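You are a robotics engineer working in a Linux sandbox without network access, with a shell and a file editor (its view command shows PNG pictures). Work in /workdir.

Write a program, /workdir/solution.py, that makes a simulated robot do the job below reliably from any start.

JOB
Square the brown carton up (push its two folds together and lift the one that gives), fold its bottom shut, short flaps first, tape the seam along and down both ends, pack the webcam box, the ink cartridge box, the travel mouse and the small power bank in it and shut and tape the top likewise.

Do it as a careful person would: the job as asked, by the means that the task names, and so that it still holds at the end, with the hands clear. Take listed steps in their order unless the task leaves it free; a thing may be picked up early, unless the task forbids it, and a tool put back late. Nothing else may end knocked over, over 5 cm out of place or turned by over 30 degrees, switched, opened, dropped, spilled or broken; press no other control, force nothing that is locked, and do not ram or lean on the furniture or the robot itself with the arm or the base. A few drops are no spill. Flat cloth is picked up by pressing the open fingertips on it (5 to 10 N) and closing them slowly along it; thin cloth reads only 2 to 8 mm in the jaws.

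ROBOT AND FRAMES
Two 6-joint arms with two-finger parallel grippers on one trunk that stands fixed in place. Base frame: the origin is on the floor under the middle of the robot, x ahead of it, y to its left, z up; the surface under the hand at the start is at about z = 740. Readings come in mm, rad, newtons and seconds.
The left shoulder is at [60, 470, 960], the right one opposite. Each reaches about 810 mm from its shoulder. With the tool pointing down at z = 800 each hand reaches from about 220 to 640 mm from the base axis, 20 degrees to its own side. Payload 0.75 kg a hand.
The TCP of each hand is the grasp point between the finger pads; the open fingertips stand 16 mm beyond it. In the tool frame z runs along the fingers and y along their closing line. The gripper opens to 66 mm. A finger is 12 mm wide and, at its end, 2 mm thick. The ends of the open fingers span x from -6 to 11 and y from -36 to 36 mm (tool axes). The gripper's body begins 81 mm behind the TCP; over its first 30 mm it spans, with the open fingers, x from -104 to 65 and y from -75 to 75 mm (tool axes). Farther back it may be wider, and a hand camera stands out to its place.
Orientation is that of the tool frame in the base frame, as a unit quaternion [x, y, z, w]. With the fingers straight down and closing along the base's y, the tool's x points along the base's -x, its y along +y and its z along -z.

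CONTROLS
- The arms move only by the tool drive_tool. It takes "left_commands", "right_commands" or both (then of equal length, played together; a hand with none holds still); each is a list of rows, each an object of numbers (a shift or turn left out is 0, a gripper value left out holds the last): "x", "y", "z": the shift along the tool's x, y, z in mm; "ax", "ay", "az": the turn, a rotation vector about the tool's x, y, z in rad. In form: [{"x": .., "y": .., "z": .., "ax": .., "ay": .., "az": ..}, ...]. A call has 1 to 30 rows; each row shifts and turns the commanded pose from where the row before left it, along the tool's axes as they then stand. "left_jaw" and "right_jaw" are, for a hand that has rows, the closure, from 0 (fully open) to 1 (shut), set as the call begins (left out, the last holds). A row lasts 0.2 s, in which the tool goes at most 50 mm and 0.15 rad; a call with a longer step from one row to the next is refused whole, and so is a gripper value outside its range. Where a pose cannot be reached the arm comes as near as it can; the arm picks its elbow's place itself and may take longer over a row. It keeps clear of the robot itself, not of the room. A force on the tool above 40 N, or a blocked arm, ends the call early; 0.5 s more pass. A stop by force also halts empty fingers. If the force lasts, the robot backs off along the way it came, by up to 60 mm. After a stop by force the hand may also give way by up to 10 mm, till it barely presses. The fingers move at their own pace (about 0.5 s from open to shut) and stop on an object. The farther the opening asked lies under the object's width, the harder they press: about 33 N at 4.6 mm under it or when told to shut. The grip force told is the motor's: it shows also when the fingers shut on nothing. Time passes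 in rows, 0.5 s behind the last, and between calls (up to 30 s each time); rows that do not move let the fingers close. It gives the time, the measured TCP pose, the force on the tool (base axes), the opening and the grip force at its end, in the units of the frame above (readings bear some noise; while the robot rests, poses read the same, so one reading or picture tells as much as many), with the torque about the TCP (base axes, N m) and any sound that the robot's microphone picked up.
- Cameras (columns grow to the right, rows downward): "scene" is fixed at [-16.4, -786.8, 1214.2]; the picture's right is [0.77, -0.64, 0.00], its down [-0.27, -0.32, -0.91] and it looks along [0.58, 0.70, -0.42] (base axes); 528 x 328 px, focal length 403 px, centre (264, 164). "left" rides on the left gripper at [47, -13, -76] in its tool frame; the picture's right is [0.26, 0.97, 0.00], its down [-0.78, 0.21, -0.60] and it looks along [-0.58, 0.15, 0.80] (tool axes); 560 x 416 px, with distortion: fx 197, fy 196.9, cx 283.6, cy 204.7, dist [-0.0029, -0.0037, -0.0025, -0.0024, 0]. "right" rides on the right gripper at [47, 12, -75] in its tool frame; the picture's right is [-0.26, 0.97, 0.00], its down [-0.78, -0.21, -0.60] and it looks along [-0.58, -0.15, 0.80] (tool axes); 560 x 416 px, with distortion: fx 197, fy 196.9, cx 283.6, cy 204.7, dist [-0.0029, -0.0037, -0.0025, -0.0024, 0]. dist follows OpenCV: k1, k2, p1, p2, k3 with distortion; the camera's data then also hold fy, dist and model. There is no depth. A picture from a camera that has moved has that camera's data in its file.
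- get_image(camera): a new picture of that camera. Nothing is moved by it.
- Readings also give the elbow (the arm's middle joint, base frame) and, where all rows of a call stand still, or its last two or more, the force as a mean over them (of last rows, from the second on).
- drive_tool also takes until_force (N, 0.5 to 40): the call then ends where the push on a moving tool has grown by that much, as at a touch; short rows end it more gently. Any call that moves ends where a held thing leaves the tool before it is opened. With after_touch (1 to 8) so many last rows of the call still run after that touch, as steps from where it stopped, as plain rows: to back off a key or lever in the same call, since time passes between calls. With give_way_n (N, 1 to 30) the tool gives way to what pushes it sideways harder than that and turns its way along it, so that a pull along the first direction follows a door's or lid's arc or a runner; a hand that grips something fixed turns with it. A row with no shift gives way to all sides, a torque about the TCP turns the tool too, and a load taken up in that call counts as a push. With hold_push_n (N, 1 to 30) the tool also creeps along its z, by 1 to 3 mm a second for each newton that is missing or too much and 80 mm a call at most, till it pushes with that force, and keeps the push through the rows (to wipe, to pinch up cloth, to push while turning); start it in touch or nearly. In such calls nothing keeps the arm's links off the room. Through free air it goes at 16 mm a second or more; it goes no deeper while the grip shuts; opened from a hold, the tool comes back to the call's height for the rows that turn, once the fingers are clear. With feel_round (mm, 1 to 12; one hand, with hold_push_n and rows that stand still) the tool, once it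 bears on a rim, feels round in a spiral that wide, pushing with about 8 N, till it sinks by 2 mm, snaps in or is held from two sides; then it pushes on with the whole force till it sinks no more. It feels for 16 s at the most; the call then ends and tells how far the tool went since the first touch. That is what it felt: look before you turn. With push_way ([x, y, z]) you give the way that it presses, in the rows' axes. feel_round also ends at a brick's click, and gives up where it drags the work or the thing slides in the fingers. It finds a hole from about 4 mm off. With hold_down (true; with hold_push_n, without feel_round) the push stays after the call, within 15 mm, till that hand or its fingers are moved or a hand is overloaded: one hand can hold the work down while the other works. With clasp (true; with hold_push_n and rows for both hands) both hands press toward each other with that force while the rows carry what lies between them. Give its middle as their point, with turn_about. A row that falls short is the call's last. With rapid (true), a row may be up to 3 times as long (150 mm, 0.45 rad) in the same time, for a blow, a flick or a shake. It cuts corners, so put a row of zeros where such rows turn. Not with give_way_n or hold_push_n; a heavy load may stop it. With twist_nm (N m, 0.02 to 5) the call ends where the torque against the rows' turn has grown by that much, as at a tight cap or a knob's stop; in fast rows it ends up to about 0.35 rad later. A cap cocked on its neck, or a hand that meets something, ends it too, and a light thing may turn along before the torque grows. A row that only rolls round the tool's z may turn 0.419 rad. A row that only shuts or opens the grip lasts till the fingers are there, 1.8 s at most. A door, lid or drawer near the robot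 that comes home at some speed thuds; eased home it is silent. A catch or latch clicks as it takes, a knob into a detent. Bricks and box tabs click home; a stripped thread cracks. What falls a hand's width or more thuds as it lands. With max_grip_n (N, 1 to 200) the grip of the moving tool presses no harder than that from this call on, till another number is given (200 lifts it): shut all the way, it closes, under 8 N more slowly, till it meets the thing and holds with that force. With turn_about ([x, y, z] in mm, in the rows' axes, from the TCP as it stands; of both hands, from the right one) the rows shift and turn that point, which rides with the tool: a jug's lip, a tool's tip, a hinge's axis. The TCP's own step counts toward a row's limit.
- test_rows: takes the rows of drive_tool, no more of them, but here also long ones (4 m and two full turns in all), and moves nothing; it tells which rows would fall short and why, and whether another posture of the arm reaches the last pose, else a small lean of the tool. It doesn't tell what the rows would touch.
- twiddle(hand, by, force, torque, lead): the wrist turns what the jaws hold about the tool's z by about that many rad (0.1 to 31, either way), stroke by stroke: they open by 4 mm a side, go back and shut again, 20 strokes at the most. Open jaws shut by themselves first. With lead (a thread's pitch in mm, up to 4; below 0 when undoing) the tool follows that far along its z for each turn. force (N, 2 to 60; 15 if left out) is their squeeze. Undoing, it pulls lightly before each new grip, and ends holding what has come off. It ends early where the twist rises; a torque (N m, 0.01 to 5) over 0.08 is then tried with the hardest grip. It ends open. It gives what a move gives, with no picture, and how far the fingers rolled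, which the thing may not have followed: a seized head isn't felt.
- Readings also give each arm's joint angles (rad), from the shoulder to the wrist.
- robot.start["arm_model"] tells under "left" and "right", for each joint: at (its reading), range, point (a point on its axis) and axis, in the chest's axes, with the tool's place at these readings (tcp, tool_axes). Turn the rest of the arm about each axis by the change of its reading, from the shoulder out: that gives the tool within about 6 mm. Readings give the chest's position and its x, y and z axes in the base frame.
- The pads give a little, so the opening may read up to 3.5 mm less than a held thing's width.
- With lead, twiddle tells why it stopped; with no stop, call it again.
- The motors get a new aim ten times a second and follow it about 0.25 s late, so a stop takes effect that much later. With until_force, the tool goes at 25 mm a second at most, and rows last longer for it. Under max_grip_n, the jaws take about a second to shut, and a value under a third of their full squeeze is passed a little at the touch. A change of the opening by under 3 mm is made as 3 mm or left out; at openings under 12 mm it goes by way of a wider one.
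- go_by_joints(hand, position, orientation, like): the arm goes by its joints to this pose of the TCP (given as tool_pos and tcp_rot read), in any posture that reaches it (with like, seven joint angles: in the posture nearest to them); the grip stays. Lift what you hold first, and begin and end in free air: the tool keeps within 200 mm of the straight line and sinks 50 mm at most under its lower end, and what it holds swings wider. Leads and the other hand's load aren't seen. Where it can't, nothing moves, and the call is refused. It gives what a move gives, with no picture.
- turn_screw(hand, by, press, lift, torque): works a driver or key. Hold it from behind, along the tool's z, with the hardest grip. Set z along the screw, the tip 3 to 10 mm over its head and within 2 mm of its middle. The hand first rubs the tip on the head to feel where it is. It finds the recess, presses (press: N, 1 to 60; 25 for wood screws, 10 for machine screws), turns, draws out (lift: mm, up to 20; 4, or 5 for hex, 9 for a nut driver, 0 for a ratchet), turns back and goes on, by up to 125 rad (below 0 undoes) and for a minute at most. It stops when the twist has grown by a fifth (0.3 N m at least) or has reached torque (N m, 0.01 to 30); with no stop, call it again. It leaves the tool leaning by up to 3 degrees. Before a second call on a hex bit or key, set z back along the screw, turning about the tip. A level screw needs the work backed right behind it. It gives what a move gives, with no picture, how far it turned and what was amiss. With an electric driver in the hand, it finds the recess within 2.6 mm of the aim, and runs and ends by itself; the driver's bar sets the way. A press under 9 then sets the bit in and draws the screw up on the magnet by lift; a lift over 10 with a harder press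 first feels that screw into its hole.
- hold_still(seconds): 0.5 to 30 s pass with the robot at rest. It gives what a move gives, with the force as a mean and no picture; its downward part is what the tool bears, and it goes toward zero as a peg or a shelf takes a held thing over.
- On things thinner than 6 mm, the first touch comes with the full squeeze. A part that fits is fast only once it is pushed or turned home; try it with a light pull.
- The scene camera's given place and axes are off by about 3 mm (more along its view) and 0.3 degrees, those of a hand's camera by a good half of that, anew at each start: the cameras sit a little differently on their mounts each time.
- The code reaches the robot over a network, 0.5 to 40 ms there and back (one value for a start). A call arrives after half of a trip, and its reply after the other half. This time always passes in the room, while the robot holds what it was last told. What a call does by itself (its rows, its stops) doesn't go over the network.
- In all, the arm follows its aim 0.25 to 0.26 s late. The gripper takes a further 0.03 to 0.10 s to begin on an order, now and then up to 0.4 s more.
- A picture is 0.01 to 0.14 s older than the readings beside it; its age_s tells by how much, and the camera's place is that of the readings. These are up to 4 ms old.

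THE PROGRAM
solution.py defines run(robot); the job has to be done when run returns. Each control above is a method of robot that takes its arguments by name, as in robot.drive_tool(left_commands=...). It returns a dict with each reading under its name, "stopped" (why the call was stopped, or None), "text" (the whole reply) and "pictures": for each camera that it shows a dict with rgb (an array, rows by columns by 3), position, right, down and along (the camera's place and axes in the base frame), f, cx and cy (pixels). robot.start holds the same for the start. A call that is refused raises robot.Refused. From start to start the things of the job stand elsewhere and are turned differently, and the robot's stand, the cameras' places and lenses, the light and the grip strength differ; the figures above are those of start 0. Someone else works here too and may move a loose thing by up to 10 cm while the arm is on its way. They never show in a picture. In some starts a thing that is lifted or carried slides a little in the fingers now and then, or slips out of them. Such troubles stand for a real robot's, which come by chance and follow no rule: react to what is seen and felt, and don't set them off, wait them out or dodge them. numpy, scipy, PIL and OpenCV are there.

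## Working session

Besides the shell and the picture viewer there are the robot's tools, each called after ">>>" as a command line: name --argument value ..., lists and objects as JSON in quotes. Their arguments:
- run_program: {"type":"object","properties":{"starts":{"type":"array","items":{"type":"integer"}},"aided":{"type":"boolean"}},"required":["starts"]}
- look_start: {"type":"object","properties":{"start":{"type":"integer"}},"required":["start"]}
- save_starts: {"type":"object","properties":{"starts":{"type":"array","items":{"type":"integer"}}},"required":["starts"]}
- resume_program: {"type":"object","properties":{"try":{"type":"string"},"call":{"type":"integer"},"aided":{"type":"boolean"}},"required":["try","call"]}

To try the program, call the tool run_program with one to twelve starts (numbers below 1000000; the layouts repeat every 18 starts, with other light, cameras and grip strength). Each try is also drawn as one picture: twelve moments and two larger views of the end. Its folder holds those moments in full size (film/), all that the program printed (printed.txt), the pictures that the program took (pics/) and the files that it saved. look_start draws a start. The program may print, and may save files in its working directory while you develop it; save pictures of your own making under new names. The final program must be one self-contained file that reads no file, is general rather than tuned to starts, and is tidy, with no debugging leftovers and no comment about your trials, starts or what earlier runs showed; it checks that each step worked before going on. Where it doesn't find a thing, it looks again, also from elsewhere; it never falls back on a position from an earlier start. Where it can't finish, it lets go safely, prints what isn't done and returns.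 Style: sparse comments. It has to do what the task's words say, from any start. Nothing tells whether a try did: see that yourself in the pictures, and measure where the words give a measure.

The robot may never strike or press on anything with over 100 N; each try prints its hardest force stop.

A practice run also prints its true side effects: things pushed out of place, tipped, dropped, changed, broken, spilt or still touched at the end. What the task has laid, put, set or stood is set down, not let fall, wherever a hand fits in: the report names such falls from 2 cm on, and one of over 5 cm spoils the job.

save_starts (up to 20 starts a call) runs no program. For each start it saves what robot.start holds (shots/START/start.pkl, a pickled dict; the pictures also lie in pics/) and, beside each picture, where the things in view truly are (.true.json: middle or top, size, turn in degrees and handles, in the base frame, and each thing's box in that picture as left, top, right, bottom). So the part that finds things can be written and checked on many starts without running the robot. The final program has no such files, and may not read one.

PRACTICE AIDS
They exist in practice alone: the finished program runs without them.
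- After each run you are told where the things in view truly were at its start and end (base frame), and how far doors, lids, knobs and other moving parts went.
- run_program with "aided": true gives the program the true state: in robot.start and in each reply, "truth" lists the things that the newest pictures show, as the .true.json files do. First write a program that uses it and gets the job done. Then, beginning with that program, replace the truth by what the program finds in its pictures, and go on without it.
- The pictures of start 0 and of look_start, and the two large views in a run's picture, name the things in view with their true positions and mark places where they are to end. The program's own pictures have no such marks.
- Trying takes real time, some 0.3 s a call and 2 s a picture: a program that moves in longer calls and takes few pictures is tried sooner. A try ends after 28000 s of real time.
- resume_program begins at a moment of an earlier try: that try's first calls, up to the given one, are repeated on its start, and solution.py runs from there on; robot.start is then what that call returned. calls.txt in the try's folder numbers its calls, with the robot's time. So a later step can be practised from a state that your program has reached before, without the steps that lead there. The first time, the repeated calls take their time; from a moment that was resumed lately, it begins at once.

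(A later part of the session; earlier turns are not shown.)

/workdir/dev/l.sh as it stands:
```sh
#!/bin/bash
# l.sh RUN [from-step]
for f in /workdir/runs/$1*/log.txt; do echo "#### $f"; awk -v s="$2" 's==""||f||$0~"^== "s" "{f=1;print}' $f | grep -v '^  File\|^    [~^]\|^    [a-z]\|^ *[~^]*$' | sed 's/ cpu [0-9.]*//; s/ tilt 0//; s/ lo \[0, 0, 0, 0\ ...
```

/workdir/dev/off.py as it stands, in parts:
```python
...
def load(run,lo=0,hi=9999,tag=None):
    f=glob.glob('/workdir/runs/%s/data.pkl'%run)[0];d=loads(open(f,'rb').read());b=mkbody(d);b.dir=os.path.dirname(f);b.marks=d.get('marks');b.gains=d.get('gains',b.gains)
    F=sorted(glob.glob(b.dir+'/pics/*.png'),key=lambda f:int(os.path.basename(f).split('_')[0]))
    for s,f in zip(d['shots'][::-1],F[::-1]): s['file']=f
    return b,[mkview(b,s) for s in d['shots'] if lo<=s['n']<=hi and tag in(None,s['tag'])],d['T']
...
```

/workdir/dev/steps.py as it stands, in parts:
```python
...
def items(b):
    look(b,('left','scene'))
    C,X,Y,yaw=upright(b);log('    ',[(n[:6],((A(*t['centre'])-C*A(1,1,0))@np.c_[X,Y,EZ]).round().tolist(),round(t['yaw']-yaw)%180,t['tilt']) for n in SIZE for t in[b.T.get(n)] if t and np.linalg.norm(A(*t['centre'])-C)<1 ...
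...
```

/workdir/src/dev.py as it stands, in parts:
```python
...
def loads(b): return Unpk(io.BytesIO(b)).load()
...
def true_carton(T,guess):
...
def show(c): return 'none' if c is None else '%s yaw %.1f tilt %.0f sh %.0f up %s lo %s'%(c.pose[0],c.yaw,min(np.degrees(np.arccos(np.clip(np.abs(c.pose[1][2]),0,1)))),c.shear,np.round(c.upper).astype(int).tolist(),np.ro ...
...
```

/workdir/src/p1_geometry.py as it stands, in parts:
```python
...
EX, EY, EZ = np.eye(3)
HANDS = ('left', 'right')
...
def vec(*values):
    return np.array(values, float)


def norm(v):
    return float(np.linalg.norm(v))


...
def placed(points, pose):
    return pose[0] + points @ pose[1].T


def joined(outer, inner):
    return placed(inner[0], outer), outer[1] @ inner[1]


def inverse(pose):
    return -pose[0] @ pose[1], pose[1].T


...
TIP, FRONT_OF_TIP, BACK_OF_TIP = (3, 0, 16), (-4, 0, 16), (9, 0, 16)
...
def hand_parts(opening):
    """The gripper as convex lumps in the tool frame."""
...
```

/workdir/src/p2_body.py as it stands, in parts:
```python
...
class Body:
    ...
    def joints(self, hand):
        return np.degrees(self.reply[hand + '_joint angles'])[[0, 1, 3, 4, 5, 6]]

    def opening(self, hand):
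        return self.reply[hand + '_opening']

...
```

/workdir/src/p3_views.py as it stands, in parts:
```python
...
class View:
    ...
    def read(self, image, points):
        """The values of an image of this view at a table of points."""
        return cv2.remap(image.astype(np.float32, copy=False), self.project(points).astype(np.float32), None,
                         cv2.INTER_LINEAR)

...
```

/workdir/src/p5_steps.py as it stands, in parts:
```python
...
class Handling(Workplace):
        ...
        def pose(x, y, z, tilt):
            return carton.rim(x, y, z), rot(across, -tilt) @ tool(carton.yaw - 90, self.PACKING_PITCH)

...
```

View /workdir/v/a.png

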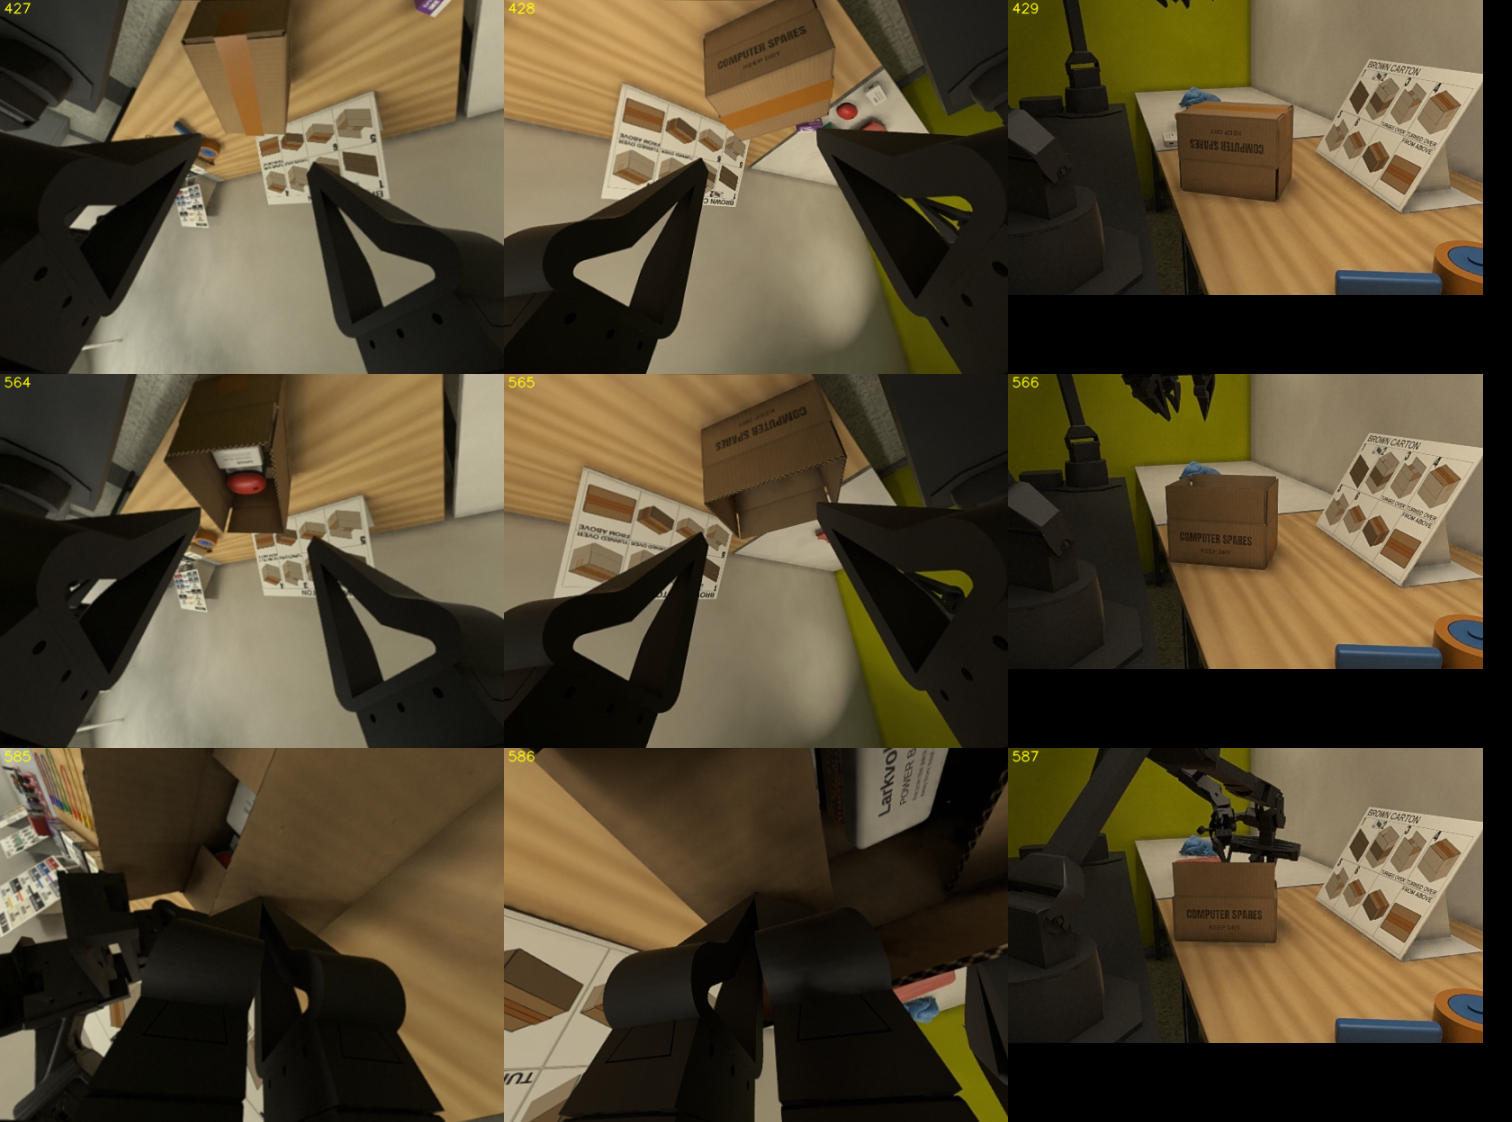

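```bash
cd /workdir; export OMP_NUM_THREADS=1 OPENBLAS_NUM_THREADS=1; cat dev/off.py | head -60; tail -28 runs/071_start17/calls.txt | cut -c1-150; grep -n "def toplongs" -A32 dev/steps.py
```

```text
import glob,pickle,sys,time,os
for f in sorted(glob.glob('/workdir/src/p[0-9]*.py')): exec(compile(open(f).read(),f,'exec'))
exec(compile(open('/workdir/src/dev.py').read(),'dev.py','exec'))
log=print
class FakeRobot:
    def __init__(s,start): s.start=start
def mkbody(d):
    b=Body(FakeRobot(d['start']))
    for a,(o,m) in zip(b.arms.values(),d['cal']): a.offsets,a.mount=o,m
    b.scene_mount=d['cal'][2]
    return b
def mkview(b,s):
    b.reply=s['reply'];p=dict(s['pic']);p['rgb']=cv2.imdecode(p['rgb'],1) if 'rgb' in p else cv2.imread(s['file'])[...,::-1].copy();v=View(b,s['camera'],p);v.T=s['T'];v.n=s['n'];v.n0=s.get('n0');v.tag=s['tag'];return v
def load(run,lo=0,hi=9999,tag=None):
    f=glob.glob('/workdir/runs/%s/data.pkl'%run)[0];d=loads(open(f,'rb').read());b=mkbody(d);b.dir=os.path.dirname(f);b.marks=d.get('marks');b.gains=d.get('gains',b.gains)
    F=sorted(glob.glob(b.dir+'/pics/*.png'),key=lambda f:int(os.path.basename(f).split('_')[0]))
    for s,f in zip(d['shots'][::-1],F[::-1]): s['file']=f
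    return b,[mkview(b,s) for s in d['shots'] if lo<=s['n']<=hi and tag in(None,s['tag'])],d['T']
def tile(ims,cols,out='/workdir/v/a.png',scale=1):
    if scale!=1: ims=[cv2.resize(i,None,fx=scale,fy=scale,interpolation=cv2.INTER_AREA if scale<1 else cv2.INTER_CUBIC) for i in ims]
    h=max(i.shape[0] for i in ims); w=max(i.shape[1] for i in ims)
    M=np.zeros((h*((len(ims)+cols-1)//cols),w*min(cols,len(ims)),3),np.uint8)
    for k,i in enumerate(ims): M[k//cols*h:k//cols*h+i.shape[0],k%cols*w:k%cols*w+i.shape[1]]=i
    cv2.imwrite(out,M[...,::-1])
def line(im,v,P,col=(255,255,0),closed=True,S=1):
    p=v.project(np.asarray(P,float))
    if (p>-9000).all(): cv2.polylines(im,[(((p+.5)*S-.5)*16).round().astype(np.int32)],closed,col,1,cv2.LINE_AA,4)
def drawbox(im,v,t,col=(255,255,0),S=1):
    h=vec(*t['size'])/2;R=rot(EZ,t['yaw']);c=vec(*t['centre'])
    for z in(-1,1): line(im,v,c+vec((-1,-1,z),(1,-1,z),(1,1,z),(-1,1,z))*h@R.T,col,S=S)

def overlay(v,lumps,pose,col=(255,255,0),im=None,screens=()):
    im=v.rgb.copy() if im is None else im
    for p in v.project(trace(v,lumps,pose,screens)[0]).round().astype(int): im[p[1],p[0]]=col
    return im
def label(im,t): im=im.copy();cv2.putText(im,str(t),(4,14),0,.5,(255,255,0),1,cv2.LINE_AA);return im
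def marks(run,what):
    b,V,T=load(run)
    for m in b.marks:
        if m['what'] in what.split():
            W=[v for v in V if m['n0']<v.n<=m['n']]
            if W: yield b,m,W,W[-1].T
def true_item(T,item):
    t=T.get(item.name)
    return t and replace(item,pose=(vec(*t['centre'][:2],740),rot(EZ,t['yaw']+90*(t['size'][0]<t['size'][1]))))
560 732.6 s drive_tool
561 733.9 s drive_tool
562 736.5 s drive_tool
563 739.5 s drive_tool
564 739.5 s get_image
565 739.6 s get_image
566 739.6 s get_image
567 744.5 s drive_tool
568 745.8 s drive_tool
569 746.8 s drive_tool
570 748.9 s drive_tool
571 750.5 s drive_tool
572 752.0 s drive_tool
573 753.2 s drive_tool
574 757.7 s hold_still
575 760.3 s drive_tool
576 764.4 s drive_tool
577 766.0 s drive_tool
578 766.9 s drive_tool
579 767.9 s drive_tool
580 769.4 s drive_tool
581 770.8 s drive_tool
582 771.9 s drive_tool
583 773.3 s drive_tool
584 774.5 s drive_tool
585 774.5 s get_image
586 774.6 s get_image
587 774.6 s get_image
286:def toplongs(b):
287-    C,X,Y,yaw=upright(b);RL=tool(yaw-65,36,-90);RR=tool(yaw+85,36,90)
288-    l=lambda i,h:on(C-30*X+(76-i)*Y+(50+h)*EZ,RL,TIP);r=lambda i,h:on(C+55*X-(76-i)*Y+(50+h)*EZ,RR,TIP)
289-    b.move(left=l(-30,110));b.move(left=l(-22,55));b.trim('left')
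290-    for i,h in((20,55),(45,52),(62,40),(60,15),(50,-18)):
291-        b.move(left=l(i,h),step=12,rest=1);box(b);b.angles(i)
292-    if b.T['front top flap']['now']<70: return
293-    C,X,Y,yaw=upright(b)
294-    p,R=b.pose('right');b.path(right=[(p+105*EZ,R),r(-40,115),r(-25,55)]);b.trim('right');box(b);b.angles('free')
295-    for i,h in((20,55),(45,52),(62,40),(60,15),(50,-15)):
296-        b.move(right=r(i,h),step=12,rest=1);box(b);b.angles(i)
297-    C,X,Y,yaw=upright(b);RL2=tool(yaw-10,35);s=lambda a,off=0: on(arc(C-50*X+76*Y+50*EZ,-Y,a,42,off),RL2,(9,33,16))
298-    b.path(left=[l(35,50),l(10,90)]);b.move(left=s(30,60),left_jaw=0);box(b);b.angles('off')
299-    b.path(left=[s(35,25),s(65),s(90,-22)],step=15,rest=1);box(b);b.angles('both')
300-    b.move(right=r(45,70));box(b);b.angles('left')
```

```bash
cd /workdir; export OMP_NUM_THREADS=1 OPENBLAS_NUM_THREADS=1; cat > dev/g10.py <<'E'
exec(open('/workdir/dev/off.py').read())
n=int(sys.argv[2]);b,V,T=load(sys.argv[1],n-2,n)
v=V[-1];c=true_carton(v.T,[m for m in b.marks if m['n']<=n][-1]['carton']);print(show(c))
b.reply=[s for s in loads(open(b.dir+'/data.pkl','rb').read())['shots'] if s['n']==n][0]['reply']
for h in HANDS:
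    p=joined(inverse(c.pose),b.pose(h));print(h,'tip',placed(vec(*TIP),p)-50.5*EZ,'z',p[1][:,2]*100,'F',vec(*b.reply[h+'_force']),b.joints(h))
pl=[joined(inverse(c.pose),b.pose(h)) for h in HANDS]
PP=[[placed(np.array([a+s*(bb-a) for a,bb in combinations(part,2) for s in np.linspace(0,1,8)]),p) for part in hand_parts(b.opening(h))] for p,h in zip(pl,HANDS)]
print(np.array([[np.linalg.norm(a[:,None]-bb[None],axis=2).min() for bb in PP[1]] for a in PP[0]]).round())
for k,t in v.T.items():
    if 'flap' not in k and 'wall' not in k and 'centre' in t: print(k,(placed(vec(*t['centre']),inverse(c.pose))+50.5*EZ).round(),t.get('size'),t.get('yaw'),t.get('tilt'))
E
python dev/g10.py 071_start17 587; python dev/g10.py 071_start17 566 | tail -8
```

```text
[387.1 -30.3 792.4] yaw -21.0 tilt 0 sh 90 up [90, 97, 44, -2] lo [90, 90, 90, 90]
left tip [-6.2 41.5 40.2] z [ 21.4 -60.5 -76.7] F [-0.8  1.5  1.3] [42.3 30.5 86.9 46.6 43.4  9.2]
right tip [80.   7.6 -3.2] z [ -5.7  25.2 -96.6] F [4.4 3.4 3.5] [ 41.6  44.6  61.6  13.3  63.  -20.7]
[[ 69.  89.  50. 111.  89.  88.]
 [ 64.  89.  32. 109.  73.  66.]
 [ 85. 104.  41. 122.  61.  54.]
 [135. 160.  86. 166. 138. 125.]
 [115. 127.  99. 176.  33. 101.]
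 [112. 130.  76. 163.  77.  93.]]
brown carton [ 0. 77. 50.] [220.0, 101.0, 4.0] -21.0 90
ink cartridge box [-17. -16.  25.] [90.0, 36.0, 48.0] 68.0 0
small power bank [-12. -19.  61.] [98.0, 44.0, 23.0] -112.0 0
leaflet [382.  68. 132.] [420.0, 193.0, 265.0] -94.0 0
webcam box [ 49. -24.  30.] [85.0, 52.0, 50.0] -115.0 0
travel mouse [ 57. -21.  72.] [55.0, 94.0, 33.0] -23.0 0
 [297. 359. 297. 377. 298. 330.]
 [373. 425. 377. 452. 379. 410.]
 [303. 346. 302. 383. 264. 321.]
 [331. 387. 331. 412. 318. 360.]]
brown carton [ 1. 77. 50.] [220.0, 101.0, 4.0] -31.0 90
small power bank [-13. -20.  61.] [98.0, 44.0, 23.0] -122.0 0
webcam box [ 49. -24.  30.] [85.0, 52.0, 50.0] -125.0 0
travel mouse [ 57. -22.  72.] [55.0, 94.0, 33.0] -32.0 0
```

```bash
cd /workdir; grep -n "def topshorts" -A22 dev/steps.py; dev/l.sh 059_start17 close | head -12; dev/l.sh 061_start0 close | head -12;  dev/l.sh 060 close | head -12
```

```text
275:def topshorts(b):
276-    C,X,Y,yaw=upright(b)
277-    def P(a,c,r=50,off=0,rb=50):
278-        return dict(left=on(arc(C-111*X+47*EZ-22*Y,X,a,r,off),rv(-Y*np.radians(np.interp(a,(80,165),(18,0))))@tool(yaw-90,25),TIP),right=on(arc(C+111*X+47*EZ-22*Y,-X,c,rb,off),rv(Y*np.radians(12))@tool(yaw+90,15),TIP))
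279-    b.move(**P(0,0,110,35,110),left_jaw=1,right_jaw=1);b.move(**P(0,0,52,25,52),rest=1);b.trim('left','right');b.quiet=False
280-    for W in([(10,15),(30,40),(55,65)],[(80,85),(105,100)],[(125,110),(145,110)],[(168,110)]):
281-        both(b,[P(*w) for w in W],step=12,rest=1);box(b);b.angles(W[-1])
282-        if b.last['stopped']: return
283-    b.wait(4);box(b);b.angles();b.pic('left');b.pic('right')
284-    b.path(left=[P(130,0)['left'],P(85,0)['left'],P(40,0,140)['left']],step=20,rest=1);box(b);b.angles('off')
285-    return b.T['left top flap']['now']>80
286-def toplongs(b):
287-    C,X,Y,yaw=upright(b);RL=tool(yaw-65,36,-90);RR=tool(yaw+85,36,90)
288-    l=lambda i,h:on(C-30*X+(76-i)*Y+(50+h)*EZ,RL,TIP);r=lambda i,h:on(C+55*X-(76-i)*Y+(50+h)*EZ,RR,TIP)
289-    b.move(left=l(-30,110));b.move(left=l(-22,55));b.trim('left')
290-    for i,h in((20,55),(45,52),(62,40),(60,15),(50,-18)):
291-        b.move(left=l(i,h),step=12,rest=1);box(b);b.angles(i)
292-    if b.T['front top flap']['now']<70: return
293-    C,X,Y,yaw=upright(b)
294-    p,R=b.pose('right');b.path(right=[(p+105*EZ,R),r(-40,115),r(-25,55)]);b.trim('right');box(b);b.angles('free')
295-    for i,h in((20,55),(45,52),(62,40),(60,15),(50,-15)):
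296-        b.move(right=r(i,h),step=12,rest=1);box(b);b.angles(i)
297-    C,X,Y,yaw=upright(b);RL2=tool(yaw-10,35);s=lambda a,off=0: on(arc(C-50*X+76*Y+50*EZ,-Y,a,42,off),RL2,(9,33,16))
#### /workdir/runs/059_start17/log.txt

== close call 288 clock 352.4 real 510
 292 355s flaps q 0.46 [380.4 -55.8 866.5] yaw -28.9 sh 90 up [2,-12,0,0]
 BAD err [-10.1 3.5 0. ] 0.6 true [390.5 -59.2 866.5] yaw -29.5 sh 99 up [0,0,-1,0] lo [0,0,0,1]
 305 378s flaps q 0.44 [397.9 -66.9 866.5] yaw -30.0 sh 99 up [97,32,-1,0]
 BAD err [ 5.9 -6.9 0. ] -0.1 true [392. -60. 866.5] yaw -29.9 sh 93 up [96,97,-1,-1] lo [0,0,2,0]
 325 407s flaps q 0.62 [402.2 -50.6 866.5] yaw -35.3 sh 93 up [96,97,54,91]  err [-0.4 1. 0.1] 0.3 true [402.5 -51.7 866.4] yaw -35.6 sh 90 up [93,93,53,90] lo [0,0,0,6]
 333 419s flaps q 0.68 [400.1 -52.9 866.5] yaw -32.6 sh 93 up [90,90,90,88]  err [0.1 2.5 0.4] 3.7 true [400. -55.4 866.1] yaw -36.3 sh 90 up [90,90,90,90] lo [0,0,0,8]
== seal call 333 clock 419.0 real 603
 351 451s gun in hand q 0.54 
 true roller [121.6 -56.1 63.9] est [118. -72.8 69.7] lean 1 side -18 in hand err [ 1.5 1.5 -9.9] piv 28/30 pinch [ 39. 0.1 -15.1] op 19 box [ 0.9 -1.8] -3.7
#### /workdir/runs/061_start0/log.txt

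== close call 141 clock 245.9 real 410
 145 248s shear q 0.46 [393.5 -66.3 866.5] yaw -31.9 sh 96 up [0,0,0,0]  err [1.2 3.8 0.1] -0.3 true [392.3 -70.1 866.4] yaw -31.6 sh 98 up [0,0,-1,0] lo [0,0,0,1]
 145 248s flaps q 0.46 [393.9 -66.6 866.5] yaw -31.7 sh 96 up [-1,-1,0,0]  err [1.6 3.5 0.1] -0.1 true [392.3 -70.1 866.4] yaw -31.6 sh 98 up [0,0,-1,0] lo [0,0,0,1]
 158 273s shear q 0.42 [396.4 -68.1 866.5] yaw -33.3 sh 93 up [90,90,0,0]  err [3.2 1.9 0. ] 0.2 true [393.2 -70. 866.5] yaw -33.5 sh 93 up [96,97,-1,-1] lo [0,0,1,0]
 158 273s flaps q 0.45 [396.8 -67.9 866.5] yaw -33.4 sh 93 up [99,104,0,0]  err [3.6 2.1 0. ] 0.1 true [393.2 -70. 866.5] yaw -33.5 sh 93 up [96,97,-1,-1] lo [0,0,1,0]
 178 302s flaps q 0.59 [404.7 -63.3 866.5] yaw -39.0 sh 90 up [90,90,56,89]  err [3.5 4.2 0.4] 0.8 true [401.2 -67.5 866.1] yaw -39.8 sh 90 up [90,90,53,90] lo [0,0,0,8]
 186 314s flaps q 0.72 [401.9 -68.7 866.5] yaw -41.8 sh 90 up [90,90,92,90]  err [2.9 2.7 0.1] 0.2 true [399. -71.4 866.4] yaw -42.0 sh 90 up [90,90,89,89] lo [0,0,0,7]
== seal call 186 clock 313.9 real 525
 208 353s locate q 0.77 [403.4 -68. 866.5] yaw -41.3 sh 90 up [90,90,92,90]  err [ 3.3 2.5 -0. ] 0.6 true [400.1 -70.5 866.5] yaw -41.9 sh 90 up [90,90,89,89] lo [0,0,0,6]
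 208 353s gun in hand q 0.64 
#### /workdir/runs/060_start17/log.txt
```

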